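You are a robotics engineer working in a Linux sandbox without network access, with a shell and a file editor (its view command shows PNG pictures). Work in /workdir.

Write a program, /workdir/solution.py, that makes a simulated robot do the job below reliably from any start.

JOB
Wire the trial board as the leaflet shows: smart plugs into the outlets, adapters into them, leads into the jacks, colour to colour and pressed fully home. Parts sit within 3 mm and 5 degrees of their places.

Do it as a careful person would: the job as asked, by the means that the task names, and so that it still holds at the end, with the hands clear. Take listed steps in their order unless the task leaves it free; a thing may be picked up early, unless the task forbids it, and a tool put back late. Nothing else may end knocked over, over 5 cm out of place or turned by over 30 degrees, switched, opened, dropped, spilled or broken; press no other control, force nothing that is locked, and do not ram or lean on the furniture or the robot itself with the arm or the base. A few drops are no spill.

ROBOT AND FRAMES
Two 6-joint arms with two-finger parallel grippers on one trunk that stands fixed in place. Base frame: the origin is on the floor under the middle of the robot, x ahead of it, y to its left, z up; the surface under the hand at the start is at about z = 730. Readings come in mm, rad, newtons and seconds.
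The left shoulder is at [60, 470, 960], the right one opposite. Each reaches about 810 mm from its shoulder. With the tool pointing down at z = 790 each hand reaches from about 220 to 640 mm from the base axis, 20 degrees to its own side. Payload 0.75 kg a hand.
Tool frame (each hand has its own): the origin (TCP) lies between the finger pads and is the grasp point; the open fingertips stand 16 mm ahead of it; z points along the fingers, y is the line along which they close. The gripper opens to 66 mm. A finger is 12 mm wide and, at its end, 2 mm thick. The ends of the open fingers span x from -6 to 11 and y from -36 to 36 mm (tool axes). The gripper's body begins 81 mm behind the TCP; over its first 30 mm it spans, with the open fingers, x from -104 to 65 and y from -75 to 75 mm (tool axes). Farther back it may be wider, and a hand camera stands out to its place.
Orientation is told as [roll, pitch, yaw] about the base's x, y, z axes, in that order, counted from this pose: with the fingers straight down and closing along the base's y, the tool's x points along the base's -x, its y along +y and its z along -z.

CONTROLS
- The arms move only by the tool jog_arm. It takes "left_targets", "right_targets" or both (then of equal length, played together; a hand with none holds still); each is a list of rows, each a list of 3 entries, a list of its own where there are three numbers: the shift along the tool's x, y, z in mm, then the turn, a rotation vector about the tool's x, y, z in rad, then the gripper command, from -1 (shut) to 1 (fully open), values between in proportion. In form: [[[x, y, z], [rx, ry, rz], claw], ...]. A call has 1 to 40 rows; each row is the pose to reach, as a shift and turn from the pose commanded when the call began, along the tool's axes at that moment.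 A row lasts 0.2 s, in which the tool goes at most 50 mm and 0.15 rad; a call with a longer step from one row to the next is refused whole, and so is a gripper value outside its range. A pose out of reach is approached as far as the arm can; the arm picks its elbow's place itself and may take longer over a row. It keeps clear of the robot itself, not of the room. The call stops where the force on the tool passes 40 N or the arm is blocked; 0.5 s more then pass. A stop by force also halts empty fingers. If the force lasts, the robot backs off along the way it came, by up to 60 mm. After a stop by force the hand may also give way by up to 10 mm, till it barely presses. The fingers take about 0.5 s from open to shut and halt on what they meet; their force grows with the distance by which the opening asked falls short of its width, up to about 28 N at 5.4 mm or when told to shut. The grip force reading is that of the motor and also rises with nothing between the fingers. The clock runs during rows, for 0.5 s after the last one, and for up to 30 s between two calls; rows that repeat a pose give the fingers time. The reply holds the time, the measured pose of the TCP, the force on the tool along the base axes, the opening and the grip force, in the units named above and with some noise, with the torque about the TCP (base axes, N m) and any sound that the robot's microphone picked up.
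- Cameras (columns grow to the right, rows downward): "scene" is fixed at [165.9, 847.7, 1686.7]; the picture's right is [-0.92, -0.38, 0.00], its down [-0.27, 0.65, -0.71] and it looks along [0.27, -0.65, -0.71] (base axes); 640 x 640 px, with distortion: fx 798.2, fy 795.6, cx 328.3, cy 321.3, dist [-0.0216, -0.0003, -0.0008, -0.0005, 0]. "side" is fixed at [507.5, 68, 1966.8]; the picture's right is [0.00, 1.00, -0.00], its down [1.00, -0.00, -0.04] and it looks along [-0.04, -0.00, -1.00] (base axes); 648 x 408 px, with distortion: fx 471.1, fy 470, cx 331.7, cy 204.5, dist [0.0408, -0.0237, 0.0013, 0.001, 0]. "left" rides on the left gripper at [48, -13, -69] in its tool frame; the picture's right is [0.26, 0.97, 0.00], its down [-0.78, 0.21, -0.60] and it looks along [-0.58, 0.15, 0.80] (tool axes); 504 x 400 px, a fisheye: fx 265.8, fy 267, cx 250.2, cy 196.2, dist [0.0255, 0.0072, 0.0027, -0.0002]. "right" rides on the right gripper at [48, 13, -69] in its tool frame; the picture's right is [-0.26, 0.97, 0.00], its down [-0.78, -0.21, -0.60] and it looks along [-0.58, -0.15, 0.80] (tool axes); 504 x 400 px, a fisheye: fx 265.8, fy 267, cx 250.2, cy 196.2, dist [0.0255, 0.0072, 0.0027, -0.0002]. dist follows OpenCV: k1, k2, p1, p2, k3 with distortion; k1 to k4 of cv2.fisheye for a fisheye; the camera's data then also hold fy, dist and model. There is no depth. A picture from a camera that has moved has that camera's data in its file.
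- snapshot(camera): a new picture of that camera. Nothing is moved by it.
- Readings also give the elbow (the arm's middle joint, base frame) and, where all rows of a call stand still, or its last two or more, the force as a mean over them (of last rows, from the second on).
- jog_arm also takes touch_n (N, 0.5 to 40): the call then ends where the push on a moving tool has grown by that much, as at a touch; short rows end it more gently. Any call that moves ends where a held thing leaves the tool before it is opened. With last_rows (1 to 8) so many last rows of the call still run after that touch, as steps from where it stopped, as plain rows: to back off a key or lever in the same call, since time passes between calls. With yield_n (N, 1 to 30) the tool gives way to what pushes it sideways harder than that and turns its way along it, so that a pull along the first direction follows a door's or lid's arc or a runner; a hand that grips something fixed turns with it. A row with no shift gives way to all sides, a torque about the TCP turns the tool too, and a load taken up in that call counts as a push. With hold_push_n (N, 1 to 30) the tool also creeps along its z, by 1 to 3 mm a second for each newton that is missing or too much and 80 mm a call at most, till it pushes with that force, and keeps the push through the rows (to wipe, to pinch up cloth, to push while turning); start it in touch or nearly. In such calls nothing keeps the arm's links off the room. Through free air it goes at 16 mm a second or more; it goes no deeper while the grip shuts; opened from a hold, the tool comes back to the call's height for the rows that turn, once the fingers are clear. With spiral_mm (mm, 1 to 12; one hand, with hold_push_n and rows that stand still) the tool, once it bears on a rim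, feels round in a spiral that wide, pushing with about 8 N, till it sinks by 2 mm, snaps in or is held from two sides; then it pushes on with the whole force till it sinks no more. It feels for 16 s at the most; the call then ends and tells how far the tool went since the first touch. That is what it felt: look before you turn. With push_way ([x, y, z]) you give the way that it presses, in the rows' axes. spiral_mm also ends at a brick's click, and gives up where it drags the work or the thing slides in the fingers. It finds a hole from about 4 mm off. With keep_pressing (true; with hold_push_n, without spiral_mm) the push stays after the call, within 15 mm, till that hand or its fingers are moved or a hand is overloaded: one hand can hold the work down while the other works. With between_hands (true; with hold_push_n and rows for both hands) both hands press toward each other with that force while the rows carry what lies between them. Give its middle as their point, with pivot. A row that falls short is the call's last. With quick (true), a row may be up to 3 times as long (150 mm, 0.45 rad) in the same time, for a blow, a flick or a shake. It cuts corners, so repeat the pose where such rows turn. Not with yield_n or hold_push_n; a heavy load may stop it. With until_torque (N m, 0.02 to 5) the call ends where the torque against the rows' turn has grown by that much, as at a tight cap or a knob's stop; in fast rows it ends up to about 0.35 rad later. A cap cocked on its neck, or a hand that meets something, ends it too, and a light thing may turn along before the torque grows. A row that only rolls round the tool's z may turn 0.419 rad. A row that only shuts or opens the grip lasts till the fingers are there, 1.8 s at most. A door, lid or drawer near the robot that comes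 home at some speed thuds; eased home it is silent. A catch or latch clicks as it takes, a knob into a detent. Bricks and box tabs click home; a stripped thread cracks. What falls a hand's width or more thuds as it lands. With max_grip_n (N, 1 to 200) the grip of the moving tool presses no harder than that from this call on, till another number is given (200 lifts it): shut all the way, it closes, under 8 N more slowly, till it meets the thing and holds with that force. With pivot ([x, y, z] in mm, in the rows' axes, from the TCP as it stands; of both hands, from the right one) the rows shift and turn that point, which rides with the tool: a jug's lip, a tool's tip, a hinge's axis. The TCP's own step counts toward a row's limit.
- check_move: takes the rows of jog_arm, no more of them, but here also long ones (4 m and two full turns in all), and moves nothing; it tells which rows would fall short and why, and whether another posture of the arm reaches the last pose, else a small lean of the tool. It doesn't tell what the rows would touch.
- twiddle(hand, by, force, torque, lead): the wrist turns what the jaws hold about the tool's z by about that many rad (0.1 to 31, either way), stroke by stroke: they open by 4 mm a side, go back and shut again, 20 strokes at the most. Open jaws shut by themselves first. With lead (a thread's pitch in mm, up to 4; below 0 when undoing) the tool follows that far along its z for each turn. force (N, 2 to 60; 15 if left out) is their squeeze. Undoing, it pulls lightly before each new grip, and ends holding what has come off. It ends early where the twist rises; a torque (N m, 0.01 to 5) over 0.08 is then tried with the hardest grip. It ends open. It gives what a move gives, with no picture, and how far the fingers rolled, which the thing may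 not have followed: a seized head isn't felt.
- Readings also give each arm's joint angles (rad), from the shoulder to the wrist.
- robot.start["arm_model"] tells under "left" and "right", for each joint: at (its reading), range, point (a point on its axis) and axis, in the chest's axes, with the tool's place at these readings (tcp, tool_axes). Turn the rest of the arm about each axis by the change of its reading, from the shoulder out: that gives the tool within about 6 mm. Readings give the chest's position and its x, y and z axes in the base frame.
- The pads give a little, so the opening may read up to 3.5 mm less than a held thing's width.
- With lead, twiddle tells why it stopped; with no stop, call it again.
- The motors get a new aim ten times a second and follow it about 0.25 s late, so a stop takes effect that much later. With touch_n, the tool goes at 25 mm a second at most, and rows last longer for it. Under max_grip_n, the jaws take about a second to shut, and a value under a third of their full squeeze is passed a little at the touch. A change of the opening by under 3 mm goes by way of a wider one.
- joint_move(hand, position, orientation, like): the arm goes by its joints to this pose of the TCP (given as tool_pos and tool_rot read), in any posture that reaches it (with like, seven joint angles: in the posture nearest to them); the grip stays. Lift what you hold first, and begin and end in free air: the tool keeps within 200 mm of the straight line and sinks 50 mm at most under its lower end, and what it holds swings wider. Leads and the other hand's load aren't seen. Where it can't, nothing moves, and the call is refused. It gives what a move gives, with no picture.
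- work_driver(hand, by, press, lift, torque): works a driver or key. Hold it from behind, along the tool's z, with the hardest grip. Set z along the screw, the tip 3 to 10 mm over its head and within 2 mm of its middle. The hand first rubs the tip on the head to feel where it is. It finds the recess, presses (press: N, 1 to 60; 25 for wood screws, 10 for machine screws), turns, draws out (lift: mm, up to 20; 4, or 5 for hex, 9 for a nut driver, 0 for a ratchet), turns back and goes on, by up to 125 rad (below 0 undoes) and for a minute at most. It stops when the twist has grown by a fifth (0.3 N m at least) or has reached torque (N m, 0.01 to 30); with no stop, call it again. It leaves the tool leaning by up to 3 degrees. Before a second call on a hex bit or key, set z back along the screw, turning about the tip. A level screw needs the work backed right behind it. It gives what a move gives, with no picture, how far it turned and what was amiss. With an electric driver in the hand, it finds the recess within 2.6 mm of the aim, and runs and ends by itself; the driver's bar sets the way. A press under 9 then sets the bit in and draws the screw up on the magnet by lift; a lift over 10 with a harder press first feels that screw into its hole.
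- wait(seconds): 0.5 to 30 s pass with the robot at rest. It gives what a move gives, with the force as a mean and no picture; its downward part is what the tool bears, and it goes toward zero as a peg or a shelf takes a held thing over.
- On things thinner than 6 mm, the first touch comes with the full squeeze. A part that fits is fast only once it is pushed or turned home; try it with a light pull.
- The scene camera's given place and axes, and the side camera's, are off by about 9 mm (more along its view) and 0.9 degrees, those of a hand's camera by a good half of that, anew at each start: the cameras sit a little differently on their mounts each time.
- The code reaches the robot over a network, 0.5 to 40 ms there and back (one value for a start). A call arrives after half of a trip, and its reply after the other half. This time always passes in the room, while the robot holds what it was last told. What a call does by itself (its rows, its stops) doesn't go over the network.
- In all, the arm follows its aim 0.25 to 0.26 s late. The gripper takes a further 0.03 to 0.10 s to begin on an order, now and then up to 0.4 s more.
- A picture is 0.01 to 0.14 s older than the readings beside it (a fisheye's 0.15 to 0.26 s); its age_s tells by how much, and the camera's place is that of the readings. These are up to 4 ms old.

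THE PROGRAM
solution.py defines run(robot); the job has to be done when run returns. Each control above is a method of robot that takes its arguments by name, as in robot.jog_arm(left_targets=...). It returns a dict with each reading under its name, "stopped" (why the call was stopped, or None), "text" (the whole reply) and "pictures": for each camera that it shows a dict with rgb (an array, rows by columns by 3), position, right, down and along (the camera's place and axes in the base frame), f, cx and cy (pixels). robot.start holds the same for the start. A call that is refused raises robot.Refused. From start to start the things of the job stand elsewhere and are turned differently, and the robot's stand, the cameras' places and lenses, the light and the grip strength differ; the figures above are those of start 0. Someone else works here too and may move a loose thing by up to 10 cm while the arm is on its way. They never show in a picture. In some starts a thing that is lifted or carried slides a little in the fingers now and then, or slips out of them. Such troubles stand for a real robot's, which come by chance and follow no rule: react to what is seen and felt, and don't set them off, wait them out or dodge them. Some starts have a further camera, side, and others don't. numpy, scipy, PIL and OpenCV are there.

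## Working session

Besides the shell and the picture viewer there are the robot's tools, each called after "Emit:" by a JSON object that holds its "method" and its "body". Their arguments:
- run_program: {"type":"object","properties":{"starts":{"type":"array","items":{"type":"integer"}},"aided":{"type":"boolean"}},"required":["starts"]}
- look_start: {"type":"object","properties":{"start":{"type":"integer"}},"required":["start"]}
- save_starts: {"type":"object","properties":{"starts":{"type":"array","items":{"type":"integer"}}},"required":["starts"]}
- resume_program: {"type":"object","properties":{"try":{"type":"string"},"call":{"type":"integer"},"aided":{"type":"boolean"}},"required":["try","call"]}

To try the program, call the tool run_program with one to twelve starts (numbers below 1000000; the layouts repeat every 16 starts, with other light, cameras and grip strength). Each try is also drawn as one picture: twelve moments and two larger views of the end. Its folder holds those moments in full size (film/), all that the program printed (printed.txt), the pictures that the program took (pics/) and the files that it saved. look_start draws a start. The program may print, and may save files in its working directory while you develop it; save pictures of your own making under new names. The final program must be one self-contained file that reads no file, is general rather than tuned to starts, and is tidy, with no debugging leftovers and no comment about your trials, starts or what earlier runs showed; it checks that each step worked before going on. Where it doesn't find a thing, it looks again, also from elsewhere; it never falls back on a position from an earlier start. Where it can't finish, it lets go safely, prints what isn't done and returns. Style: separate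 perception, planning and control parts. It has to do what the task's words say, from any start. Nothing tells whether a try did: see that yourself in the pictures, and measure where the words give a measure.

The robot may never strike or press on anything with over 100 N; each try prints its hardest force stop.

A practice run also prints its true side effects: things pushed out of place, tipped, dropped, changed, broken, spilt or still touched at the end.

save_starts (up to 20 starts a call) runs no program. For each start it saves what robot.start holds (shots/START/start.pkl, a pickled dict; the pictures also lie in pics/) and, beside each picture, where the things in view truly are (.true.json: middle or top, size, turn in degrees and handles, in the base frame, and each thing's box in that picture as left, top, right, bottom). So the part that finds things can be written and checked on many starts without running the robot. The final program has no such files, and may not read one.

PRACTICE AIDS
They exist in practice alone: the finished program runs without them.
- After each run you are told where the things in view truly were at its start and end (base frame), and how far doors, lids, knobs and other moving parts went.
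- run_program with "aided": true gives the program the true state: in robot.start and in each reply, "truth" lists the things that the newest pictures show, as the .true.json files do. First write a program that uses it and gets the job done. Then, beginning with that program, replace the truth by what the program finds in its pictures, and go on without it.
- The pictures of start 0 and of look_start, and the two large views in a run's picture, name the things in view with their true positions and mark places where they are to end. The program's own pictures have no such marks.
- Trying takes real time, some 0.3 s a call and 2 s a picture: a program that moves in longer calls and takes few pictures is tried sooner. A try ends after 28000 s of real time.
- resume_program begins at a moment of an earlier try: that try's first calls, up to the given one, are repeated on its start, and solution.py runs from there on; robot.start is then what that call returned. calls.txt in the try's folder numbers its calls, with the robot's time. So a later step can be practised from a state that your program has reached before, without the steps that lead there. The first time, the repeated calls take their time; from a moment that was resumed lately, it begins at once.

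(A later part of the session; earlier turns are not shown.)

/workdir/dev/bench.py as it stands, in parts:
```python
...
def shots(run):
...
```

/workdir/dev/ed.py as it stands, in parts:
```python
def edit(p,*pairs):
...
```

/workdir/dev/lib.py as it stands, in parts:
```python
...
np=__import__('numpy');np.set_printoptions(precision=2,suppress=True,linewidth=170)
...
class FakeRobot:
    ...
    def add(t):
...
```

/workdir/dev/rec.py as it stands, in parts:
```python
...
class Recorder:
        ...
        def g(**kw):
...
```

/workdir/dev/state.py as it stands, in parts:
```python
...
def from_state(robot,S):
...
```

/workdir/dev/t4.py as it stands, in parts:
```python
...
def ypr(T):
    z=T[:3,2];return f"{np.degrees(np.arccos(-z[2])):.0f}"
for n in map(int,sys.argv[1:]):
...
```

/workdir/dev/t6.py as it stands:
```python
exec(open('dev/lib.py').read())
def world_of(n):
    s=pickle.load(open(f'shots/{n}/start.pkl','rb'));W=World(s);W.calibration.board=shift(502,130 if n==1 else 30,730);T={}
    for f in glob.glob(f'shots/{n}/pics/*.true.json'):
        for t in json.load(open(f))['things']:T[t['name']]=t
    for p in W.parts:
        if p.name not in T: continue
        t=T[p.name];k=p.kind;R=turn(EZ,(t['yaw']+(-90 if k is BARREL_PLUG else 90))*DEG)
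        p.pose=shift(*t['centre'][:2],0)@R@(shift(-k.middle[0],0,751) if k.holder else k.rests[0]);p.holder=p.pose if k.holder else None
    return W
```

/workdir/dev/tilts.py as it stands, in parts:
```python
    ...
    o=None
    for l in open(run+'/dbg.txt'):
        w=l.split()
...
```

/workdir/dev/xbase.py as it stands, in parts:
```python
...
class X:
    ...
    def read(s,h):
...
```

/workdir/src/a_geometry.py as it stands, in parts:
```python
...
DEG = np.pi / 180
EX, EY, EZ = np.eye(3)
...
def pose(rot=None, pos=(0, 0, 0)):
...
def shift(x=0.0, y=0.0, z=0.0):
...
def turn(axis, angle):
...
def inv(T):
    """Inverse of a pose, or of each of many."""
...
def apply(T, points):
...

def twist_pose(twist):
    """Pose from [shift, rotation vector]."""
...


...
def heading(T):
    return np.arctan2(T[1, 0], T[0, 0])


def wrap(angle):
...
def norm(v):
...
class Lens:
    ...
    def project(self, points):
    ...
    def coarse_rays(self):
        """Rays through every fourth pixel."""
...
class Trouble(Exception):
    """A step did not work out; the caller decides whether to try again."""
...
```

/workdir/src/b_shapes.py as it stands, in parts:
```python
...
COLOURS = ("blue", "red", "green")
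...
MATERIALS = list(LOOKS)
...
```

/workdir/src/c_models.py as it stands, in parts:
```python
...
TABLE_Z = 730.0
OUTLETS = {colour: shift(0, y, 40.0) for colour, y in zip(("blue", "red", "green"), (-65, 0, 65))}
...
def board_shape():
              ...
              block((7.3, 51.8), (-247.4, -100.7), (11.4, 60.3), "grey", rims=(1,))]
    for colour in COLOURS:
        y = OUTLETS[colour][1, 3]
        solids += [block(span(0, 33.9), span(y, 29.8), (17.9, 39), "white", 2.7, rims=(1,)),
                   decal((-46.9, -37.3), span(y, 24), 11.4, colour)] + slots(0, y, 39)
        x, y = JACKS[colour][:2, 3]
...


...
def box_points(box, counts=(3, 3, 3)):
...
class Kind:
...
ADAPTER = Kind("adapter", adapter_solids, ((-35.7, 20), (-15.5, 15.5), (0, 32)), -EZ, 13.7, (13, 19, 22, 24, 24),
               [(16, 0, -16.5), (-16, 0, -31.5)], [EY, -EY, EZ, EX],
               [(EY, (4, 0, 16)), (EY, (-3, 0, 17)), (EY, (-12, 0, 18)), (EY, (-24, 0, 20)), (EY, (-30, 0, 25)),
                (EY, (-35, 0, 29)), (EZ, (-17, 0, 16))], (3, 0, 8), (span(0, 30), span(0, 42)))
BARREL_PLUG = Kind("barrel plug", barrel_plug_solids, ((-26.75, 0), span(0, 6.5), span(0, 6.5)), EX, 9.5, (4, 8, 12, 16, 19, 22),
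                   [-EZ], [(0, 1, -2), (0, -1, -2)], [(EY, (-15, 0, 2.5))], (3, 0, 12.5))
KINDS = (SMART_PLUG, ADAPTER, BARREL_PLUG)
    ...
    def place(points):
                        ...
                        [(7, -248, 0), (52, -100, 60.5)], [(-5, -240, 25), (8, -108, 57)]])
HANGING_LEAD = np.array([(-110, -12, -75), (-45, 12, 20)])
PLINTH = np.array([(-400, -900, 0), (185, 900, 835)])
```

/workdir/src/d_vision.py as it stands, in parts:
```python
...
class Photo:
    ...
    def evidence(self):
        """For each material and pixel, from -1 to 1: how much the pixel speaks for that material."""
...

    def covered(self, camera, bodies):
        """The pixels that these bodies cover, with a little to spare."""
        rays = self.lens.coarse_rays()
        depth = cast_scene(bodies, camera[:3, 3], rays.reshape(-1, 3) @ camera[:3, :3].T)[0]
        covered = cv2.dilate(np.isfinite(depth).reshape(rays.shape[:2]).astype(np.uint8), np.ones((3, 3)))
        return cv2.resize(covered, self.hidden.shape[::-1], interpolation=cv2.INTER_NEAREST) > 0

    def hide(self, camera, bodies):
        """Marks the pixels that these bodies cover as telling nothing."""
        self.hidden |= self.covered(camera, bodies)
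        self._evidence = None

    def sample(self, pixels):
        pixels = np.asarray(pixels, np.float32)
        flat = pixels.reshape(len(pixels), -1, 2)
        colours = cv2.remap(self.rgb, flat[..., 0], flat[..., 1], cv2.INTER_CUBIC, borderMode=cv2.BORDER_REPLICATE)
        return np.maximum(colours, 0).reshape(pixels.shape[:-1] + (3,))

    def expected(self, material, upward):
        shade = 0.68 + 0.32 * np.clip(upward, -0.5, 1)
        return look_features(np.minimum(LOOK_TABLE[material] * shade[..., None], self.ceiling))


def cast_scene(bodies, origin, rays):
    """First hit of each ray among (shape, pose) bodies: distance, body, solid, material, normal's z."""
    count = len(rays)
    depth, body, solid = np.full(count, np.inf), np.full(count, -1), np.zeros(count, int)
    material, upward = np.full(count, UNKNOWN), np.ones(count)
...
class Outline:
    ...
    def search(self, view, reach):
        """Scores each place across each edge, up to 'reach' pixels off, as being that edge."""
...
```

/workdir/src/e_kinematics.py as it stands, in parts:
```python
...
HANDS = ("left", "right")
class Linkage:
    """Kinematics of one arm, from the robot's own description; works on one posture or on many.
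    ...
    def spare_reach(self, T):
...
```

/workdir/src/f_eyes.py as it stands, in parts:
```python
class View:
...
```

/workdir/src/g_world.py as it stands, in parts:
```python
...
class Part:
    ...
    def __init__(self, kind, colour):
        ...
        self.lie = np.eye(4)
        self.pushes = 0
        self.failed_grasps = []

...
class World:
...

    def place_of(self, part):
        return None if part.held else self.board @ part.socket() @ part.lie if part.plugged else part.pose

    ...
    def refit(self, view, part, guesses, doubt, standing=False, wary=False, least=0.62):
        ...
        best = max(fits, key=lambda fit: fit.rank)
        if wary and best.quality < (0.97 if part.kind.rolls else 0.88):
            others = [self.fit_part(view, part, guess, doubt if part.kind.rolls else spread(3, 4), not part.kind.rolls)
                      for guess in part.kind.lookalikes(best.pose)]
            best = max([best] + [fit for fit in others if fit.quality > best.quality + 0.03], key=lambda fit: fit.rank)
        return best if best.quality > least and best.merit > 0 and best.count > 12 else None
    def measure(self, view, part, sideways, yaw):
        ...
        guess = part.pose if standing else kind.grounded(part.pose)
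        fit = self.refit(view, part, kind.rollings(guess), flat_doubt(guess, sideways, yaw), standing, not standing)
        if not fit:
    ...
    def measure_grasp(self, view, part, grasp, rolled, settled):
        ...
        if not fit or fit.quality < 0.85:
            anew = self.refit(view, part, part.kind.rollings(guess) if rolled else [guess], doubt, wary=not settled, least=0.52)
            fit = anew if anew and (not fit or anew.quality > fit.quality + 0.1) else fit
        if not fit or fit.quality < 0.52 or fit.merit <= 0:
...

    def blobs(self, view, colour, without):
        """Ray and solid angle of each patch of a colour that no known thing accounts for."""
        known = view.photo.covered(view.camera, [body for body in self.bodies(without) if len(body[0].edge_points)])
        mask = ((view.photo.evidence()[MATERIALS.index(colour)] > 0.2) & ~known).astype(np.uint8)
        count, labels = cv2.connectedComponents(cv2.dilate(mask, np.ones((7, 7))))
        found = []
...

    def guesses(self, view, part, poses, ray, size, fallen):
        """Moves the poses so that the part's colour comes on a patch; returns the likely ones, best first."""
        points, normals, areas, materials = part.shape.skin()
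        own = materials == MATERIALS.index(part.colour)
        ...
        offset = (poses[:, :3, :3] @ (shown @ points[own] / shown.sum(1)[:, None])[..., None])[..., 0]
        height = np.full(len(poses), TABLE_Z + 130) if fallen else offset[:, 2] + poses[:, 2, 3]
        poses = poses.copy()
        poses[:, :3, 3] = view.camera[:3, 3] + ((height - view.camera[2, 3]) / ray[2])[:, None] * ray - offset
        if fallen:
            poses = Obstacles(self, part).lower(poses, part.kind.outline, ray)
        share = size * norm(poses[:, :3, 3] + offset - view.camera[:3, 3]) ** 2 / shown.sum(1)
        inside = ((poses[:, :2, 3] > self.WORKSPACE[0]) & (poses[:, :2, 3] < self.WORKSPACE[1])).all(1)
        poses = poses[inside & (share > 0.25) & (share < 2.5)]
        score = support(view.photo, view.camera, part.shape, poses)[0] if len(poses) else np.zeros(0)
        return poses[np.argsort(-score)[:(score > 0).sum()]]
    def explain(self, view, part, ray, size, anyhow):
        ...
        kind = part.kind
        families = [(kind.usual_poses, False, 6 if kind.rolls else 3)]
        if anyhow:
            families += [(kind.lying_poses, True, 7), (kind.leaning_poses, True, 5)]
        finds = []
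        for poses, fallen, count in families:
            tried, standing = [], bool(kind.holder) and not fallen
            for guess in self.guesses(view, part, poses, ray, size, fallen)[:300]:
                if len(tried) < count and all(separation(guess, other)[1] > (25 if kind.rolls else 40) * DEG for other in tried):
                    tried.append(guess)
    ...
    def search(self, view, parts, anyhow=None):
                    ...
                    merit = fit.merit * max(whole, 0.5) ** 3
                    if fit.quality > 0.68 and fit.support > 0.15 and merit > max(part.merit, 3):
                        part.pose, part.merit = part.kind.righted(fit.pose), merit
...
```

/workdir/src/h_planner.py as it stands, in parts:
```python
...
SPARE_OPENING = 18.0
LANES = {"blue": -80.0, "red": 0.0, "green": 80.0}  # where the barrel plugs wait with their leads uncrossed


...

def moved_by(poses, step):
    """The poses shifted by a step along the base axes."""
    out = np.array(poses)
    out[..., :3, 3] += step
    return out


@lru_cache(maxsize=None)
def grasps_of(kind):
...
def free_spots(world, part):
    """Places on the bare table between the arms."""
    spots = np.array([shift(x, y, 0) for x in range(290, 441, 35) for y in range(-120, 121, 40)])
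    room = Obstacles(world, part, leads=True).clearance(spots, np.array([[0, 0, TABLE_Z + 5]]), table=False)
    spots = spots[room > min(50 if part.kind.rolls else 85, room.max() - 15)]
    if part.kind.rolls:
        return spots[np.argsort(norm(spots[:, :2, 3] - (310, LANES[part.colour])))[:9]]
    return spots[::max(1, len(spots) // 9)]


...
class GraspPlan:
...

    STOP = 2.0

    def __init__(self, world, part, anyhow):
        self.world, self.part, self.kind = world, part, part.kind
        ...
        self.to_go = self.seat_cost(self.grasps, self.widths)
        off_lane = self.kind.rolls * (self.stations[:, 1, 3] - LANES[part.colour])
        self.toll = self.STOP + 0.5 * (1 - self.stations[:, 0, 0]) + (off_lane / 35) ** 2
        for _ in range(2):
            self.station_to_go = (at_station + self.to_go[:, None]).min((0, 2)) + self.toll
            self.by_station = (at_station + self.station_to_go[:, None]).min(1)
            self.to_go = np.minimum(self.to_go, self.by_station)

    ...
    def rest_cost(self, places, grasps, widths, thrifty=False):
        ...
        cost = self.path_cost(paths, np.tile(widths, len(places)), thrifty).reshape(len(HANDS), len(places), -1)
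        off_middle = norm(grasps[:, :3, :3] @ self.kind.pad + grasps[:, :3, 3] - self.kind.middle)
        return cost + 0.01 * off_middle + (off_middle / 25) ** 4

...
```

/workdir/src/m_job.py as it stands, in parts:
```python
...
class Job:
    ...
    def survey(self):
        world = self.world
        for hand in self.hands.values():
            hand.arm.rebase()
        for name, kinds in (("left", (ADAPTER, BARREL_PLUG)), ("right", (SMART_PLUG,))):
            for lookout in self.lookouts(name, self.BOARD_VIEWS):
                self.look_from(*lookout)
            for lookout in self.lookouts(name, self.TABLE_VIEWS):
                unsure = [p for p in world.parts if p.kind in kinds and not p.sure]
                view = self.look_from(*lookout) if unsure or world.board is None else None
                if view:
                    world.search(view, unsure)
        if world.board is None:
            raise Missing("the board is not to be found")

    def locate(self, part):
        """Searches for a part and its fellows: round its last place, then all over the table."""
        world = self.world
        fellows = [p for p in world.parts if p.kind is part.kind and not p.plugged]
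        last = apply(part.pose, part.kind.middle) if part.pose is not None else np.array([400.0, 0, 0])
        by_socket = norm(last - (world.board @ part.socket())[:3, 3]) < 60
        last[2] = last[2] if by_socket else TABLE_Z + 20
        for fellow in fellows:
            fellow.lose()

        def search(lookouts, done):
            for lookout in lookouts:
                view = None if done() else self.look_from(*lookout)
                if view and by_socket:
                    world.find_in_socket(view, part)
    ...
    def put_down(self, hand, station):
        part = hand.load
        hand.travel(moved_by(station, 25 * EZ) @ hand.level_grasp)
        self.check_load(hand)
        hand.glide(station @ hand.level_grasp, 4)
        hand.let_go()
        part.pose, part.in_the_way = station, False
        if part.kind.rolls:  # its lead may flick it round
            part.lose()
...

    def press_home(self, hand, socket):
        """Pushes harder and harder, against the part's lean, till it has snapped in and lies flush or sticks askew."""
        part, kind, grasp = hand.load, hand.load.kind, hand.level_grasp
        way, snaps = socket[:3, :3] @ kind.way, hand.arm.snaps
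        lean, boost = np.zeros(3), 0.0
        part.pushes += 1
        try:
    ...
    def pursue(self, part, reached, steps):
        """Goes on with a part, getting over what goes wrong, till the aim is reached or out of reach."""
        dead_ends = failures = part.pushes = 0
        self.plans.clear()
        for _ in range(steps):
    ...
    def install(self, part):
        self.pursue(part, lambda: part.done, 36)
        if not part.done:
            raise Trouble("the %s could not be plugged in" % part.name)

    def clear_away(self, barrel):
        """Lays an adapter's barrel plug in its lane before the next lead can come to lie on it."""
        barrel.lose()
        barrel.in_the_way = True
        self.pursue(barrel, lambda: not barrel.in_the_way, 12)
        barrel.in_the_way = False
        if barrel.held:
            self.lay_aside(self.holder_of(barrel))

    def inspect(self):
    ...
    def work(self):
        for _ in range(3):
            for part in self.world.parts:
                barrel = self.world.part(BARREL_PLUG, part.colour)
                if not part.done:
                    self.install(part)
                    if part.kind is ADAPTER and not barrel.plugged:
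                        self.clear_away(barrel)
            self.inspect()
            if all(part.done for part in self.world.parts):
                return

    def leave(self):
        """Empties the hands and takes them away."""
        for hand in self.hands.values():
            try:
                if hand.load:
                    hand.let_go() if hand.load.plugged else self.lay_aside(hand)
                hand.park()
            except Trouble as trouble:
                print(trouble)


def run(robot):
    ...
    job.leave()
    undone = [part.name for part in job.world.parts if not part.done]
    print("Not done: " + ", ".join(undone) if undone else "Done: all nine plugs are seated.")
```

View /workdir/v/a.png

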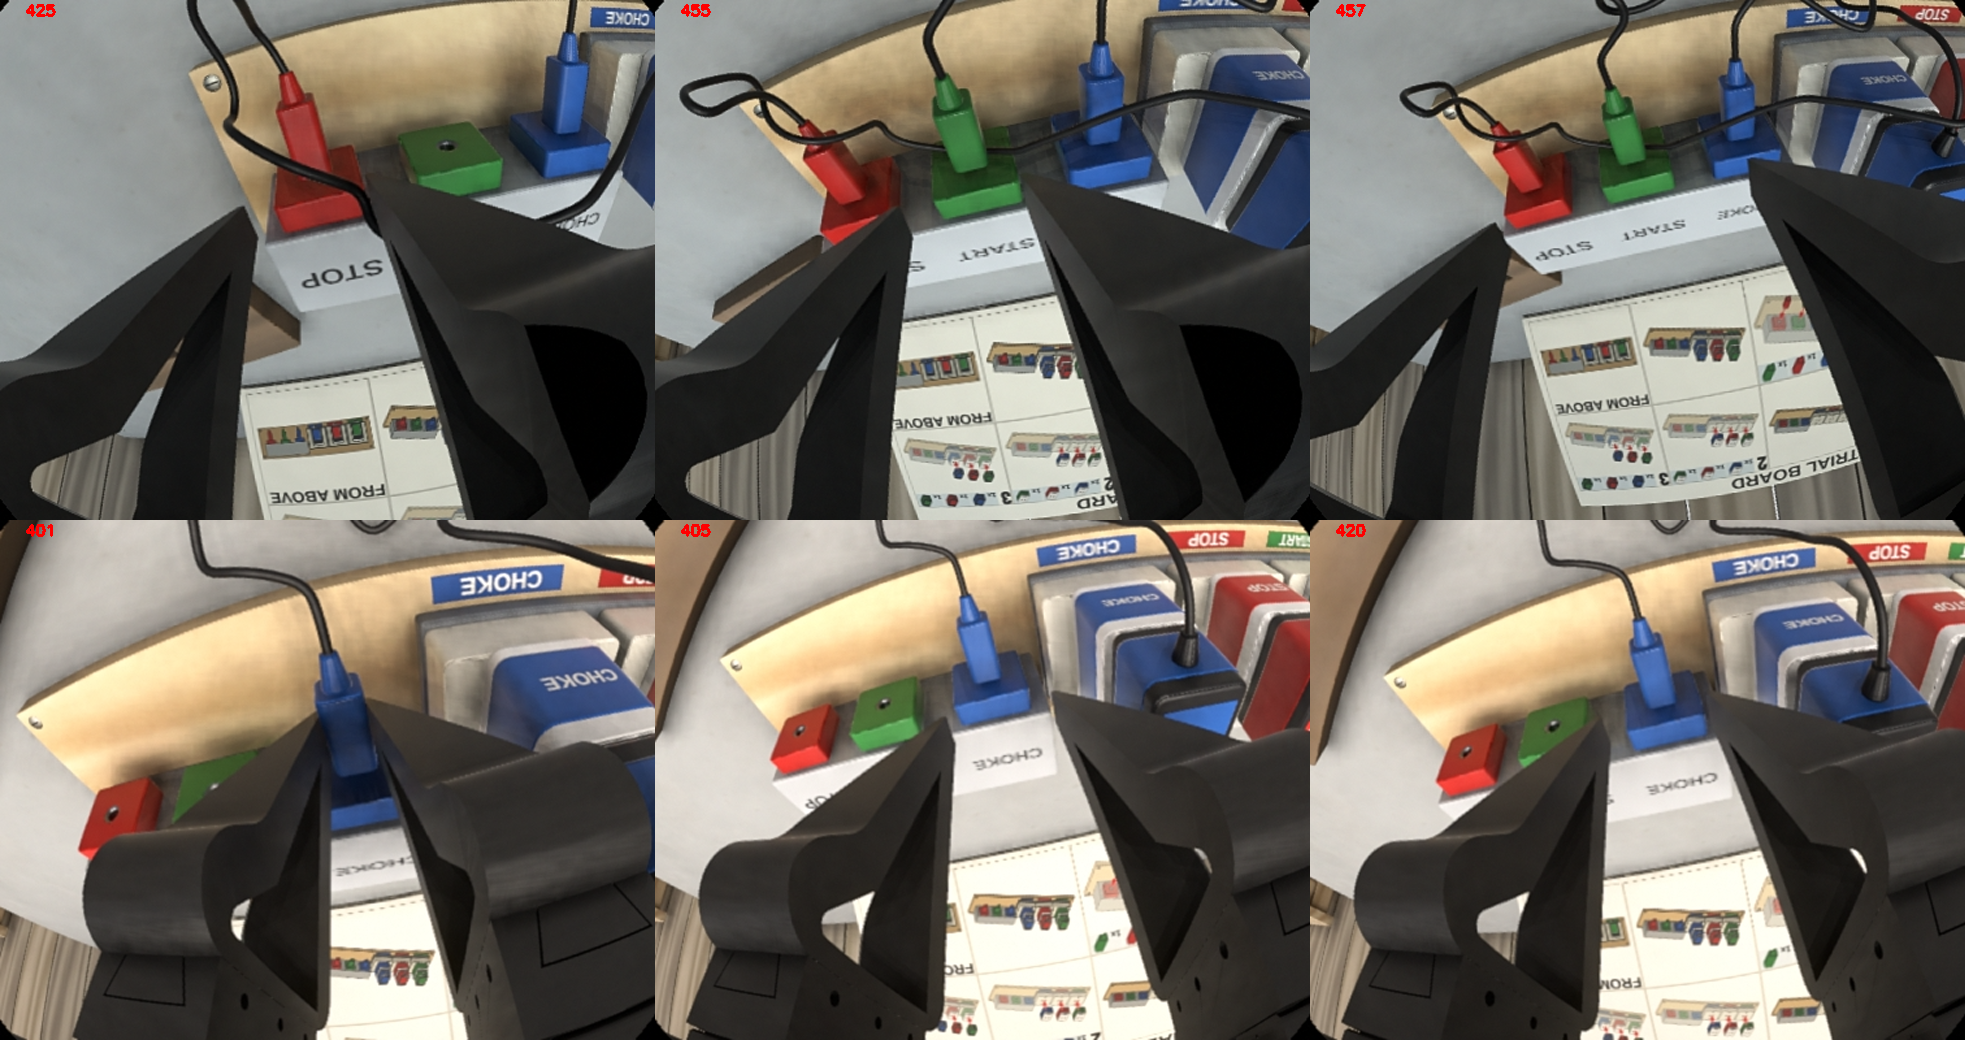

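```bash
cd /workdir && cat > dev/b6.py <<'EOF'
exec(open('dev/bench.py').read())
for run in sys.argv[1:]:
    S=shots(run)
    for n in sorted(S)[-16:]:
        for e in S[n]['notes']:
            T=e['camera']@e['view']
            if e['fit'].startswith('blue' if '17' in run[-2:] else 'green'): print(n,e['fit'][:7],round(e['q'],2),apply(T,BARREL_PLUG.middle),round(heading(T)/DEG),T[2,:3],'cam',e['camera'][:3,3])
s=pickle.load(open('shots/1/start.pkl','rb'));print(Linkage(s,'right').limits/DEG,Linkage(s,'left').limits/DEG)
EOF
timeout 200 python3 dev/b6.py runs/017_start17 runs/017_start21 runs/017_start30 2>&1 | tail -40
```

```text
369 blue ba 0.99 [474.52  11.07 760.91] -8 [0.24 0.96 0.15] cam [409.75  99.89 930.53]
369 blue ba 0.83 [819.92 159.37 744.75] -164 [ 0.57 -0.65 -0.5 ] cam [409.75  99.89 930.53]
371 blue ba 0.64 [474.06   5.57 765.18] -6 [0.09 0.1  0.99] cam [365.42  -1.47 932.11]
371 blue ba 0.88 [880.7  -38.52 744.17] 175 [ 0.34  0.29 -0.89] cam [365.42  -1.47 932.11]
373 blue ba 0.8 [811.65  59.54 735.55] -49 [-0.01 -0.09  1.  ] cam [665.85 235.93 826.48]
385 blue ba 0.68 [792.75 127.95 744.65] 164 [0.59 0.57 0.58] cam [486.33 230.42 964.41]
394 blue ba 0.91 [ 827.64 -156.69  741.44] 175 [ 0.29  0.91 -0.29] cam [ 338.07 -100.53  996.7 ]
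396 blue ba 0.64 [ 831.19 -108.84  756.12] 69 [-0.92  0.27  0.29] cam [ 671.06 -224.08  819.78]
398 blue ba 0.75 [863.97 -87.16 749.5 ] 27 [ 0.59  0.64 -0.49] cam [ 669.87 -226.94  821.65]
400 blue ba 0.94 [ 848.89 -171.69  741.51] 174 [ 0.29  0.91 -0.29] cam [339.58 -94.61 996.73]
443 green b 0.84 [ 765.31 -343.61  741.91] 135 [ 0.65 -0.57  0.5 ] cam [343.1  -92.05 995.27]
445 green b 0.82 [ 747.82 -188.58  745.76] 59 [-0.75  0.66 -0.04] cam [ 621.96 -330.92  859.18]
447 green b 0.66 [ 753.95 -341.25  736.33] 161 [-0.01  0.24  0.97] cam [ 610.89 -249.11  868.6 ]
449 green b 0.91 [743.76   0.63 735.76] 27 [0.   0.57 0.82] cam [ 572.88 -172.11  827.12]
451 green b 0.91 [750.6  -69.46 736.87] -17 [0.02 0.01 1.  ] cam [585.54 -69.8  833.07]
453 green b 0.86 [753.47 -22.57 742.63] -162 [-0.01 -0.57  0.82] cam [ 592.9  -147.98  826.05]
409 green b 0.86 [ 830.28 -116.96  744.34] 174 [ 0.7  -0.68  0.22] cam [ 344.16 -102.5   996.08]
411 green b 0.82 [ 832.47 -117.55  740.93] 177 [ 0.31 -0.91  0.28] cam [ 344.37 -101.9   996.36]
413 green b 0.82 [ 826.95 -118.25  740.34] 170 [ 0.75 -0.63  0.22] cam [ 344.4  -101.43  996.25]
415 green b 0.78 [ 831.37 -118.04  746.7 ] -178 [ 0.57  0.53 -0.63] cam [ 344.47 -101.28  995.95]
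[[-174.99  -92.79   -9.19 -175.04 -105.04 -174.95]
 [ 175.01   81.21  166.81  174.96  125.96  175.05]] [[-175.    -92.77   -9.22 -175.04 -105.04 -175.04]
 [ 175.     81.23  166.78  174.96  125.96  174.96]]
```

```bash
cd /workdir && cat > /tmp/e1.py <<'EOF'
import sys;sys.path.insert(0,'dev')
from ed import edit
edit('src/d_vision.py',
('''    def covered(self, camera, bodies):
        """The pixels that these bodies cover, with a little to spare."""
        rays = self.lens.coarse_rays()
        depth = cast_scene(bodies, camera[:3, 3], rays.reshape(-1, 3) @ camera[:3, :3].T)[0]
        covered = cv2.dilate(np.isfinite(depth).reshape(rays.shape[:2]).astype(np.uint8), np.ones((3, 3)))
        return cv2.resize(covered, self.hidden.shape[::-1], interpolation=cv2.INTER_NEAREST) > 0

    def hide(self, camera, bodies):
        """Marks the pixels that these bodies cover as telling nothing."""
        self.hidden |= self.covered(camera, bodies)
        self._evidence = None
''','''    def hide(self, camera, bodies):
        """Marks the pixels that these bodies cover as telling nothing."""
        rays = self.lens.coarse_rays()
        depth = cast_scene(bodies, camera[:3, 3], rays.reshape(-1, 3) @ camera[:3, :3].T)[0]
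        covered = cv2.dilate(np.isfinite(depth).reshape(rays.shape[:2]).astype(np.uint8), np.ones((3, 3)))
        self.hidden |= cv2.resize(covered, self.hidden.shape[::-1], interpolation=cv2.INTER_NEAREST) > 0
        self._evidence = None

    def hide_colours(self, camera, bodies):
        """Marks the coloured pixels that these bodies account for as telling nothing."""
        for colour in map(MATERIALS.index, COLOURS):
            painted = np.zeros(self.hidden.shape, np.uint8)
            for shape, T in bodies:
                for solid in shape.solids:
                    corners = apply(inv(camera) @ T, solid.corners)
                    if solid.material == colour and corners[:, 2].min() > 0:
                        cv2.fillConvexPoly(painted, cv2.convexHull(np.rint(self.lens.project(corners)).astype(np.int32)), 1)
            self.hidden |= (cv2.dilate(painted, np.ones((11, 11))) > 0) & (self.evidence()[colour] > -0.5)
        self._evidence = None
'''))
edit('src/c_models.py',
('''HANGING_LEAD =''','''BEHIND_LEAFLET = np.array([(195, -450), (700, 70)])  # in the board's axes; its drawings would seem to lie there
HANGING_LEAD ='''))
edit('src/g_world.py',
('''        self.pushes = 0
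''','''        self.pushes = self.stops = 0
'''),
('''        if wary and best.quality < (0.97 if part.kind.rolls else 0.88):
''','''        if wary:
'''),
('''fit for fit in others if fit.quality > best.quality + 0.03]''','''fit for fit in others if fit.rank > 1.25 * best.rank]'''),
('''flat_doubt(guess, sideways, yaw), standing, not standing)''','''flat_doubt(guess, sideways, yaw), standing, not (standing or kind.rolls))'''),
('''[guess], doubt, wary=not settled, least=0.52)''','''[guess], doubt,
                              wary=part.kind.rolls and not settled, least=0.52)'''),
('''    def blobs(self, view, colour, without):
        """Ray and solid angle of each patch of a colour that no known thing accounts for."""
        known = view.photo.covered(view.camera, [body for body in self.bodies(without) if len(body[0].edge_points)])
        mask = ((view.photo.evidence()[MATERIALS.index(colour)] > 0.2) & ~known).astype(np.uint8)
''','''    def on_table(self, points):
        """Whether a part could lie at each of the points."""
        def within(places, box):
            return ((places[..., :2] > box[0]) & (places[..., :2] < box[1])).all(-1)

        return within(points, self.WORKSPACE) & ~within(apply(inv(self.board), points), BEHIND_LEAFLET)

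    def blobs(self, view, colour):
        """Ray and solid angle of each patch of a colour."""
        mask = (view.photo.evidence()[MATERIALS.index(colour)] > 0.2).astype(np.uint8)
'''),
('''    def guesses(self, view, part, poses, ray, size, fallen):
        """Moves the poses so that the part's colour comes on a patch; returns the likely ones, best first."""
''','''    def guesses(self, view, part, poses, ray, size, hover):
        """Moves the poses so that the part's colour comes on a patch; returns the likely ones, best first.

        They keep their heights or, with 'hover', end that far from whatever lies behind the patch.
        """
'''),
('''        height = np.full(len(poses), TABLE_Z + 130) if fallen else offset[:, 2] + poses[:, 2, 3]
''','''        height = offset[:, 2] + poses[:, 2, 3] if hover is None else np.full(len(poses), TABLE_Z + 130)
'''),
('''        if fallen:
            poses = Obstacles(self, part).lower(poses, part.kind.outline, ray)
''','''        if hover is not None:
            poses = moved_by(Obstacles(self, part).lower(poses, part.kind.outline, ray), -hover * ray)
'''),
('''        inside = ((poses[:, :2, 3] > self.WORKSPACE[0]) & (poses[:, :2, 3] < self.WORKSPACE[1])).all(1)
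        poses = poses[inside & (share > 0.25) & (share < 2.5)]
''','''        poses = poses[self.on_table(poses[:, :3, 3]) & (share > 0.25) & (share < 2.5)]
'''),
('''        families = [(kind.usual_poses, False, 6 if kind.rolls else 3)]
        if anyhow:
            families += [(kind.lying_poses, True, 7), (kind.leaning_poses, True, 5)]
        finds = []
        for poses, fallen, count in families:
            tried, standing = [], bool(kind.holder) and not fallen
            for guess in self.guesses(view, part, poses, ray, size, fallen)[:300]:
''','''        families = [(kind.usual_poses, None, 6 if kind.rolls else 3)]
        if anyhow:
            families += [(kind.lying_poses, 0, 7), (kind.leaning_poses, 0, 5)]
            families += [(kind.leaning_poses, hover, 5) for hover in (18, 36) if kind.rolls]
        finds = []
        for poses, hover, count in families:
            tried, standing = [], bool(kind.holder) and hover is None
            for guess in self.guesses(view, part, poses, ray, size, hover)[:300]:
'''),
('''        for colour in COLOURS:
            wanted = [part for part in parts if part.colour == colour]
            for ray, size in self.blobs(view, colour, parts) if wanted else []:
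''','''        view.photo.hide_colours(view.camera, self.bodies(parts))
        for colour in COLOURS:
            wanted = [part for part in parts if part.colour == colour]
            for ray, size in self.blobs(view, colour) if wanted else []:
'''),
('''if fit.quality > 0.68 and fit.support > 0.15 and merit > max(part.merit, 3):''',
 '''if fit.quality > 0.68 and fit.support > 0.15 and merit > max(part.merit, 3) and self.on_table(fit.pose[:3, 3]):'''))
edit('src/h_planner.py',
('''def moved_by(poses, step):
    """The poses shifted by a step along the base axes."""
    out = np.array(poses)
    out[..., :3, 3] += step
    return out


''',''),
('''LANES = {"blue": -80.0, "red": 0.0, "green": 80.0}  # where the barrel plugs wait with their leads uncrossed
''','''# Where, in the board's axes, the barrel plugs are laid so that their leads fan out.
LANES = {"blue": (-200, -220, 0), "red": (-230, -55, 0), "green": (-185, -30, 0)}
'''),
('''    spots = np.array([shift(x, y, 0) for x in range(290, 441, 35) for y in range(-120, 121, 40)])
    room = Obstacles(world, part, leads=True).clearance(spots, np.array([[0, 0, TABLE_Z + 5]]), table=False)
    spots = spots[room > min(50 if part.kind.rolls else 85, room.max() - 15)]
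    if part.kind.rolls:
        return spots[np.argsort(norm(spots[:, :2, 3] - (310, LANES[part.colour])))[:9]]
    return spots[::max(1, len(spots) // 9)]
''','''    xs, ys = (range(270, 391, 30), range(-230, 141, 30)) if part.kind.rolls else (range(290, 441, 35), range(-120, 121, 40))
    spots = np.array([shift(x, y, 0) for x in xs for y in ys])
    room = Obstacles(world, part, leads=True).clearance(spots, np.array([[0, 0, TABLE_Z + 5]]), table=False)
    spots = spots[room > min(55 if part.kind.rolls else 85, room.max() - 15)]
    if not part.kind.rolls:
        return spots[::max(1, len(spots) // 9)]
    wishes = (apply(world.board, LANES[part.colour])[:2], (320, -20))
    nearest = np.concatenate([np.argsort(norm(spots[:, :2, 3] - wish))[:6] for wish in wishes])
    return spots[list(dict.fromkeys(nearest))]


def off_lane(world, part, poses):
    """How far a barrel plug lies from the free spot that is nearest to its lane."""
    return norm(poses[..., :2, 3] - free_spots(world, part)[0, :2, 3])


def lead_angles(world, part, poses):
    """For a barrel plug: its bearing from its adapter, counted round the robot's side, and its turn away from that."""
    away = poses[:, :3, 3] - apply(world.board @ OUTLETS[part.colour], (HANGING_LEAD[1, 0], 0, 0))
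    bearing = np.arctan2(away[:, 1], away[:, 0]) % (2 * np.pi)
    return bearing, wrap(heading(poses) - bearing)


def wound_yaw(model, tools):
    """The tools' yaws, counted on as the wrist turns."""
    out = tools[:, :3, 3] - model.linkage.shoulder
    waist = np.arctan2(out[:, 1], out[:, 0])
    return waist + wrap(np.arctan2(-tools[:, 0, 1], tools[:, 1, 1]) - waist)
'''),
('''    STOP = 2.0
''','''    STOP = 2.0
    SNARL = 7.0  # for a turn of a barrel plug that would wind its lead round the fingers
'''),
('''        off_lane = self.kind.rolls * (self.stations[:, 1, 3] - LANES[part.colour])
        self.toll = self.STOP + 0.5 * (1 - self.stations[:, 0, 0]) + (off_lane / 35) ** 2
''','''        self.toll = self.STOP + 0.5 * (1 - self.stations[:, 0, 0])
        if self.kind.rolls:
            astray = 1 - np.exp(-(off_lane(world, part, self.stations) / 60) ** 2)
            self.toll = self.STOP + (1 + 2 * part.in_the_way) * astray + lead_angles(world, part, self.stations)[1] ** 2 / 2
'''),
('''        off_middle = norm(grasps[:, :3, :3] @ self.kind.pad + grasps[:, :3, 3] - self.kind.middle)
''','''        if self.kind.rolls:
            wanted = np.add(*lead_angles(self.world, self.part, places))[:, None] - np.where(grasps[:, 1, 1] > 0, 2, 1) * np.pi
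            for hand, model in enumerate(self.models):
                cost[hand] += self.SNARL * (np.abs(wound_yaw(model, tools).reshape(wanted.shape) - wanted) > np.pi)
        off_middle = norm(grasps[:, :3, :3] @ self.kind.pad + grasps[:, :3, 3] - self.kind.middle)
'''))
edit('src/a_geometry.py',
('''    return np.arctan2(T[1, 0], T[0, 0])''','''    return np.arctan2(T[..., 1, 0], T[..., 0, 0])'''),
('''def twist_pose(twist):''','''def moved_by(poses, step):
    """The poses shifted by a step along the base axes."""
    out = np.array(poses)
    out[..., :3, 3] += step
    return out


def twist_pose(twist):'''))
edit('src/m_job.py',
('''                if view:
                    world.search(view, unsure)''','''                if view and world.board is not None:
                    world.search(view, unsure)'''),
('''        part.pose, part.in_the_way = station, False
''','''        part.pose, part.stops = station, part.stops + 1
'''),
('''    def press_home(self, hand, socket):''','''    def press_home(self, hand, socket, snaps):'''),
('''        way, snaps = socket[:3, :3] @ kind.way, hand.arm.snaps
        lean, boost = np.zeros(3), 0.0
''','''        way, lean, boost = socket[:3, :3] @ kind.way, np.zeros(3), 0.0
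'''),
('''        part = hand.load
        socket = self.sight_socket(hand)[0] if part.plugged else self.enter(hand)
        self.press_home(hand, socket)
''','''        part, snaps = hand.load, hand.arm.snaps
        socket = self.sight_socket(hand)[0] if part.plugged else self.enter(hand)
        self.press_home(hand, socket, snaps)
'''),
('''        dead_ends = failures = part.pushes = 0
''','''        dead_ends = failures = part.pushes = part.stops = 0
'''),
('''        self.pursue(part, lambda: part.done, 36)
        if not part.done:
            raise Trouble("the %s could not be plugged in" % part.name)
''','''        self.pursue(part, lambda: part.done, 36)
        self.free_hands()
'''),
('''        barrel.lose()
        barrel.in_the_way = True
        self.pursue(barrel, lambda: not barrel.in_the_way, 12)
        barrel.in_the_way = False
        if barrel.held:
            self.lay_aside(self.holder_of(barrel))
''','''        def laid():
            return not barrel.held and (barrel.stops > 1 or barrel.stops and off_lane(self.world, barrel, barrel.pose) < 60)

        barrel.lose()
        barrel.in_the_way = True
        self.pursue(barrel, laid, 16)
        barrel.in_the_way = False
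        self.free_hands()
'''),
('''        for _ in range(3):
            for part in self.world.parts:
                barrel = self.world.part(BARREL_PLUG, part.colour)
                if not part.done:
                    self.install(part)
                    if part.kind is ADAPTER and not barrel.plugged:
                        self.clear_away(barrel)
            self.inspect()
            if all(part.done for part in self.world.parts):
                return

    def leave(self):
        """Empties the hands and takes them away."""
        for hand in self.hands.values():
            try:
                if hand.load:
                    hand.let_go() if hand.load.plugged else self.lay_aside(hand)
                hand.park()
            except Trouble as trouble:
                print(trouble)
''','''        world = self.world
        for _ in range(3):
            for kind in KINDS:
                for part in world.undone(kind) * 2:
                    barrel = world.part(BARREL_PLUG, part.colour)
                    if not part.done:
                        self.install(part)
                        if kind is ADAPTER and part.done and world.undone(kind) and not barrel.plugged:
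                            self.clear_away(barrel)
                if world.undone(kind):
                    return
            self.inspect()
            if not world.undone(*KINDS):
                return

    def free_hands(self):
        for hand in self.hands.values():
            if hand.load:
                hand.let_go() if hand.load.plugged else self.lay_aside(hand)

    def leave(self):
        """Empties the hands and takes them away."""
        for step in [self.free_hands] + [hand.park for hand in self.hands.values()]:
            try:
                step()
            except Trouble as trouble:
                print(trouble)
'''),
('''    undone = [part.name for part in job.world.parts if not part.done]''','''    undone = [part.name for part in job.world.undone(*KINDS)]'''))
edit('src/g_world.py',
('''    def place_of(self, part):''','''    def undone(self, *kinds):
        return [part for part in self.parts if part.kind in kinds and not part.done]

    def place_of(self, part):'''))
EOF
python3 /tmp/e1.py && cat > dev/t7.py <<'EOF'
exec(open('dev/t6.py').read())
def ypr(T):
    z=T[:3,2];return f"{np.degrees(np.arccos(-z[2])):.0f}"
def chain(W,p,stage):
    t=time.time();o=p.name[:5];place=p.pose
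    try:
        for p.in_the_way in ((True,False) if stage else (False,)):
            G=GraspPlan(W,p,False);cnt=0
            while place is not None and (cnt:=cnt+1)<4:
                try: h,g,w=G.pick(place)
                except Trouble: h,g,w=G.snatch(place);o+=' SNATCH'
                g2=unrolled(p.kind,squared(p.kind,g));M=G.models[HANDS.index(h)]
                o+=f" {h[0]} p{np.degrees(np.arctan2(g[0,2],-g[2,2])):.0f}{'' if g[1,1]>.9 else '*'} Y{wound_yaw(M,(place@g)[None])[0]/DEG:.0f}"
                p.held=True;place=G.next_stop(h,g2,w);p.held=False
                if place is not None:
                    o+=f"->Y{wound_yaw(M,(place@g)[None])[0]/DEG:.0f} sp{M.linkage.spare_reach(place@g):.0f} [{place[0,3]:.0f},{place[1,3]:.0f} y{heading(place)/DEG:.0f}]";p.pose=place
                    if p.in_the_way and (cnt>1 or off_lane(W,p,place)<60): o+=' |';break
    except Trouble as e:o+=' '+str(e)
    print('  ',o,round(time.time()-t,1))
import re
for run in sys.argv[1:]:
    n=int(run.split('start')[1])%16;W=world_of(n);print('start',n)
    for p in W.parts[:6]:p.plugged=True
    for p in W.parts[6:]:
        m=re.search(r'PICK '+p.name+r' \w+ at \[(.*?)\] y(\S+)',open(run+'/dbg.txt').read());x,y,_=map(float,m[1].split())
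        p.pose=shift(x,y,736.5)@turn(EZ,float(m[2])*DEG);print(f'{x:.0f},{y:.0f}/{m[2]}',end='');chain(W,p,p.colour!='green');p.plugged=True
EOF
timeout 500 python3 dev/t7.py runs/017_start{17,18,19,25,26,28,31} 2>&1 | tail -40
```

```text
start 1
351,252/157   blue  l p8 Y-203->Y-100 sp54 [298,-63 y-100] | l p23 Y-100 1.9
370,258/54   red b l p15* Y-126->Y80 sp157 [298,27 y-100] | r p0 Y-100 2.0
354,394/93   green l p15* Y-87->Y80 sp65 [328,-63 y-100] r p15 Y-100 1.4
start 2
386,116/38   blue  l p30* Y-142->Y100 sp29 [302,-183 y-80] | r p15 Y-80 2.0
362,207/93   red b l p15* Y-87->Y80 sp121 [268,-33 y-100] | r p15 Y-100 1.5
367,316/99   green l p15* Y-81->Y80 sp107 [298,-33 y-100] r p15 Y-100 1.2
start 3
427,134/69   blue  l p-38* Y-111->Y-0 sp92 [317,-20 y180] r p0* Y-0->Y80 sp241 [298,-213 y-100] | r p8 Y-100 2.3
411,220/62   red b l p15* Y-118->Y80 sp121 [268,-33 y-100] | r p15 Y-100 1.4
392,305/67   green l p15* Y-113->Y80 sp107 [298,-33 y-100] r p15 Y-100 1.1
start 9
326,112/-164   blue  l p15 Y-164->Y-100 sp61 [328,-63 y-100] r p0* Y80->Y80 sp240 [298,-213 y-100] | r p8 Y-100 2.0
319,145/103   red b l p15* Y-77->Y80 sp121 [268,-33 y-100] | r p15 Y-100 1.1
352,283/97   green l p15* Y-83->Y80 sp107 [298,-33 y-100] r p15 Y-100 0.7
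start 10
390,84/32   blue  l p30* Y-148->Y100 sp29 [302,-183 y-80] | r p15 Y-80 1.8
403,202/83   red b l p-8* Y-97->Y80 sp41 [298,-33 y-100] | r p15 Y-100 1.2
310,284/98   green l p15* Y-82->Y80 sp107 [298,-33 y-100] r p15 Y-100 1.0
start 12
313,161/121   blue  l p23* Y-59->Y80 sp33 [268,-153 y-100] | r p15 Y-100 2.1
309,222/115   red b l p15* Y-65->Y80 sp121 [268,-33 y-100] | r p15 Y-100 1.6
307,298/117   green l p15* Y-63->Y80 sp107 [298,-33 y-100] r p15 Y-100 1.2
start 15
358,172/99   blue  l p15* Y-81->Y100 sp36 [302,-123 y-80] | r p15 Y-80 2.2
361,252/104   red b l p15* Y-76->Y80 sp121 [268,-33 y-100] | r p15 Y-100 1.6
347,308/96   green l p15* Y-84->Y80 sp107 [298,-33 y-100] r p15 Y-100 0.9
```

```bash
cd /workdir && cat > dev/b7.py <<'EOF'
# offline search with the true world: run, part colour, truth xyz, calls
exec(open('dev/bench.py').read())
run,colour=sys.argv[1:3];S=shots(run)
st=pickle.load(open(sorted(glob.glob(run+'/ckpt_*.pkl'),key=lambda f:int(f.split('_')[-1][:-4]))[-1],'rb'))
exec(open('dev/state.py').read())
class R: pass
J=from_state(R(),st);W=J.world;part=W.part(BARREL_PLUG,colour)
for n in map(int,sys.argv[3:]):
    if n not in S: continue
    s=S[n];v=View(J.hands[s['hand']].eye,s['pic'],s['gap']);W.sight_board(v);t=time.time()
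    fel=[p for p in W.parts if p.kind is part.kind and not p.plugged]
    for p in fel:p.lose()
    W.search(v,fel,part)
    print(n,s['hand'][0],*[f"{p.colour} m{p.merit:.0f} {apply(p.pose,p.kind.middle)} y{heading(p.pose)/DEG:.0f} up{p.pose[2,0]:.1f};" for p in fel if p.merit and p is part],f'{time.time()-t:.0f}s')
EOF
(timeout 280 python3 dev/b7.py runs/017_start17 blue 366 369 371 373 385 394 396 400 2>&1 | tail -12;  timeout 280 python3 dev/b7.py runs/017_start21 green 414 417 420 422 424 426 428 443 445 449 2>&1 | tail -12) > /tmp/o1 & timeout 500 python3 dev/b7.py runs/017_start30 green 379 383 386 388 390 392 394 396 409 411 2>&1 | tail -12; wait; cat /tmp/o1
```

```text
379 r green m40 [ 457.66 -119.87  772.92] y157 up-0.1; 4s
383 r 0s
386 l 0s
388 l green m20 [ 453.4  -110.82  772.84] y156 up-0.7; 3s
390 l green m36 [ 465.12 -131.47  759.78] y153 up-0.7; 6s
392 l 0s
394 l 0s
396 l 0s
409 r green m24 [ 475.31 -122.83  743.85] y149 up-0.0; 4s
411 r green m23 [ 474.6  -122.58  742.85] y147 up0.0; 4s
366 r blue m45 [475.96   6.22 749.6 ] y-2 up0.0; 5s
369 l blue m39 [477.74   1.57 745.86] y-15 up0.0; 4s
371 l blue m34 [472.05   5.09 757.35] y-10 up0.5; 8s
373 l 2s
385 l 2s
394 r 6s
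396 r 3s
400 r 5s
414 r green m33 [ 476.67 -165.62  758.13] y11 up-0.1; 7s
417 r 0s
420 l green m23 [ 470.13 -150.94  755.01] y49 up0.1; 1s
422 l 0s
424 l green m24 [ 481.84 -158.39  752.62] y-171 up0.1; 2s
426 l 0s
428 l 0s
443 r green m32 [ 477.2  -160.06  759.28] y13 up0.0; 7s
445 r 3s
449 r 3s
```

```bash
cd /workdir && cat > dev/t8.py <<'EOF'
exec(open('dev/t6.py').read())
rng=np.random.default_rng(int(sys.argv[1]))
def trial(W,p,pos,y,G):
    p.pose=shift(*pos)@turn(EZ,y*DEG)@shift(*-p.kind.middle)
    for name,q in (('pick',G.pick),('snatch',G.snatch))+((('rake',G.rake),) if hasattr(G,'rake') else ()):
        try: r=q(p.pose);return name
        except Trouble: pass
    return 'NONE'
W=world_of(11)
for p in W.parts:p.plugged=True
p=W.part(BARREL_PLUG,'green');p.plugged=False;p.pose=shift(300,0,736);G=GraspPlan(W,p,False)
print(trial(W,p,(488,-166,749),12,G),trial(W,p,(453,-120,773),155,G),trial(W,p,(476,-99,752),-9,G))
O=Obstacles(W,p);from collections import Counter;C=Counter();t=time.time()
while time.time()-t<150:
    pos=np.array([rng.uniform(425,495),rng.uniform(-225,120),0]);y=rng.uniform(-180,180)
    for z in (736.6,748):
        pos[2]=z;T=shift(*pos)@turn(EZ,y*DEG)@shift(*-p.kind.middle)
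        c=O.clearance(T[None],np.r_[box_points(p.kind.case,(5,3,3)),[[9.5,0,0],[-40,0,0]]])[0]
        if -.3<c<.3 and (z<740 or pos[0]>454):
            r=trial(W,p,pos,y,G);C[z,r]+=1
            if r in('NONE','rake'): print(r,pos.round(),round(y),end='; ')
            break
print();print(C)
EOF
timeout 280 python3 dev/t8.py 0 2>&1 | tail
```

```text
snatch pick pick
NONE [ 467. -108.  748.] -39; NONE [454.  28. 748.] 76; NONE [ 490. -185.  748.] 82; NONE [463. -72. 748.] 155; NONE [ 491. -181.  748.] 131; NONE [ 495. -116.  748.] -114; NONE [457. -50. 748.] 104; NONE [483. -93. 748.] -63; NONE [ 488. -107.  748.] -94; NONE [461. -78. 748.] -165; NONE [ 494. -134.  748.] 119; NONE [469. -82. 748.] 41; NONE [491. -91. 748.] -121; NONE [444.  72. 737.] -83; NONE [ 488. -166.  748.] -126; NONE [ 478. -185.  748.] -91; NONE [ 493. -200.  748.] 101; NONE [478. -75. 748.] 174; NONE [ 485. -179.  748.] 6; NONE [442.  42. 737.] 93; NONE [ 484. -178.  748.] 89; NONE [ 484. -114.  748.] -124; NONE [ 479. -112.  748.] 128; NONE [484. -91. 748.] 113; NONE [ 465. -183.  748.] 51; NONE [ 470. -106.  748.] 22; NONE [ 485. -125.  748.] -84; NONE [484. -81. 748.] -39; NONE [ 491. -117.  748.] 92; NONE [ 467. -174.  748.] -161; NONE [ 493. -107.  748.] 117; NONE [ 489. -172.  748.] -86; NONE [ 487. -110.  748.] 59; NONE [457.  44. 748.] 74; NONE [ 493. -213.  748.] 113; NONE [ 495. -198.  748.] 75; NONE [ 493. -133.  748.] 58; NONE [ 478. -174.  748.] 133; NONE [ 491. -162.  748.] 120; NONE [ 490. -113.  748.] -65; NONE [455.   9. 748.] -77; NONE [ 488. -172.  748.] -73; NONE [ 494. -209.  748.] 122; NONE [ 489. -102.  748.] -81; NONE [455. -82. 748.] -149; NONE [476. -98. 748.] -85; NONE [ 483. -163.  748.] -115; NONE [ 475. -101.  748.] -113; NONE [ 487. -205.  748.] 53; NONE [ 470.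 -108.  748.] -122; NONE [457. 118. 748.] -121; NONE [ 487. -107.  748.] 23; NONE [ 482. -178.  748.] -165; NONE [456. 120. 748.] 60; NONE [ 483. -107.  748.] -7; NONE [ 485. -109.  748.] -51; NONE [454.  80. 748.] 117; NONE [ 479. -100.  748.] 104; NONE [ 487. -215.  748.] 135; NONE [458.  95. 748.] -97; NONE [ 478. -107.  748.] 157; NONE [ 493. -200.  748.] -58; NONE [ 482. -177.  748.] 153; NONE [ 495. -138.  748.] 104; NONE [ 482. -184.  748.] 62; NONE [456. -43. 748.] -71; NONE [486. -93. 748.] 75; NONE [455. -54. 748.] -77; NONE [ 490. -157.  748.] 100; 
Counter({(748, 'snatch'): 92, (736.6, 'snatch'): 79, (736.6, 'pick'): 74, (748, 'pick'): 70, (748, 'NONE'): 67, (736.6, 'NONE'): 2})
```

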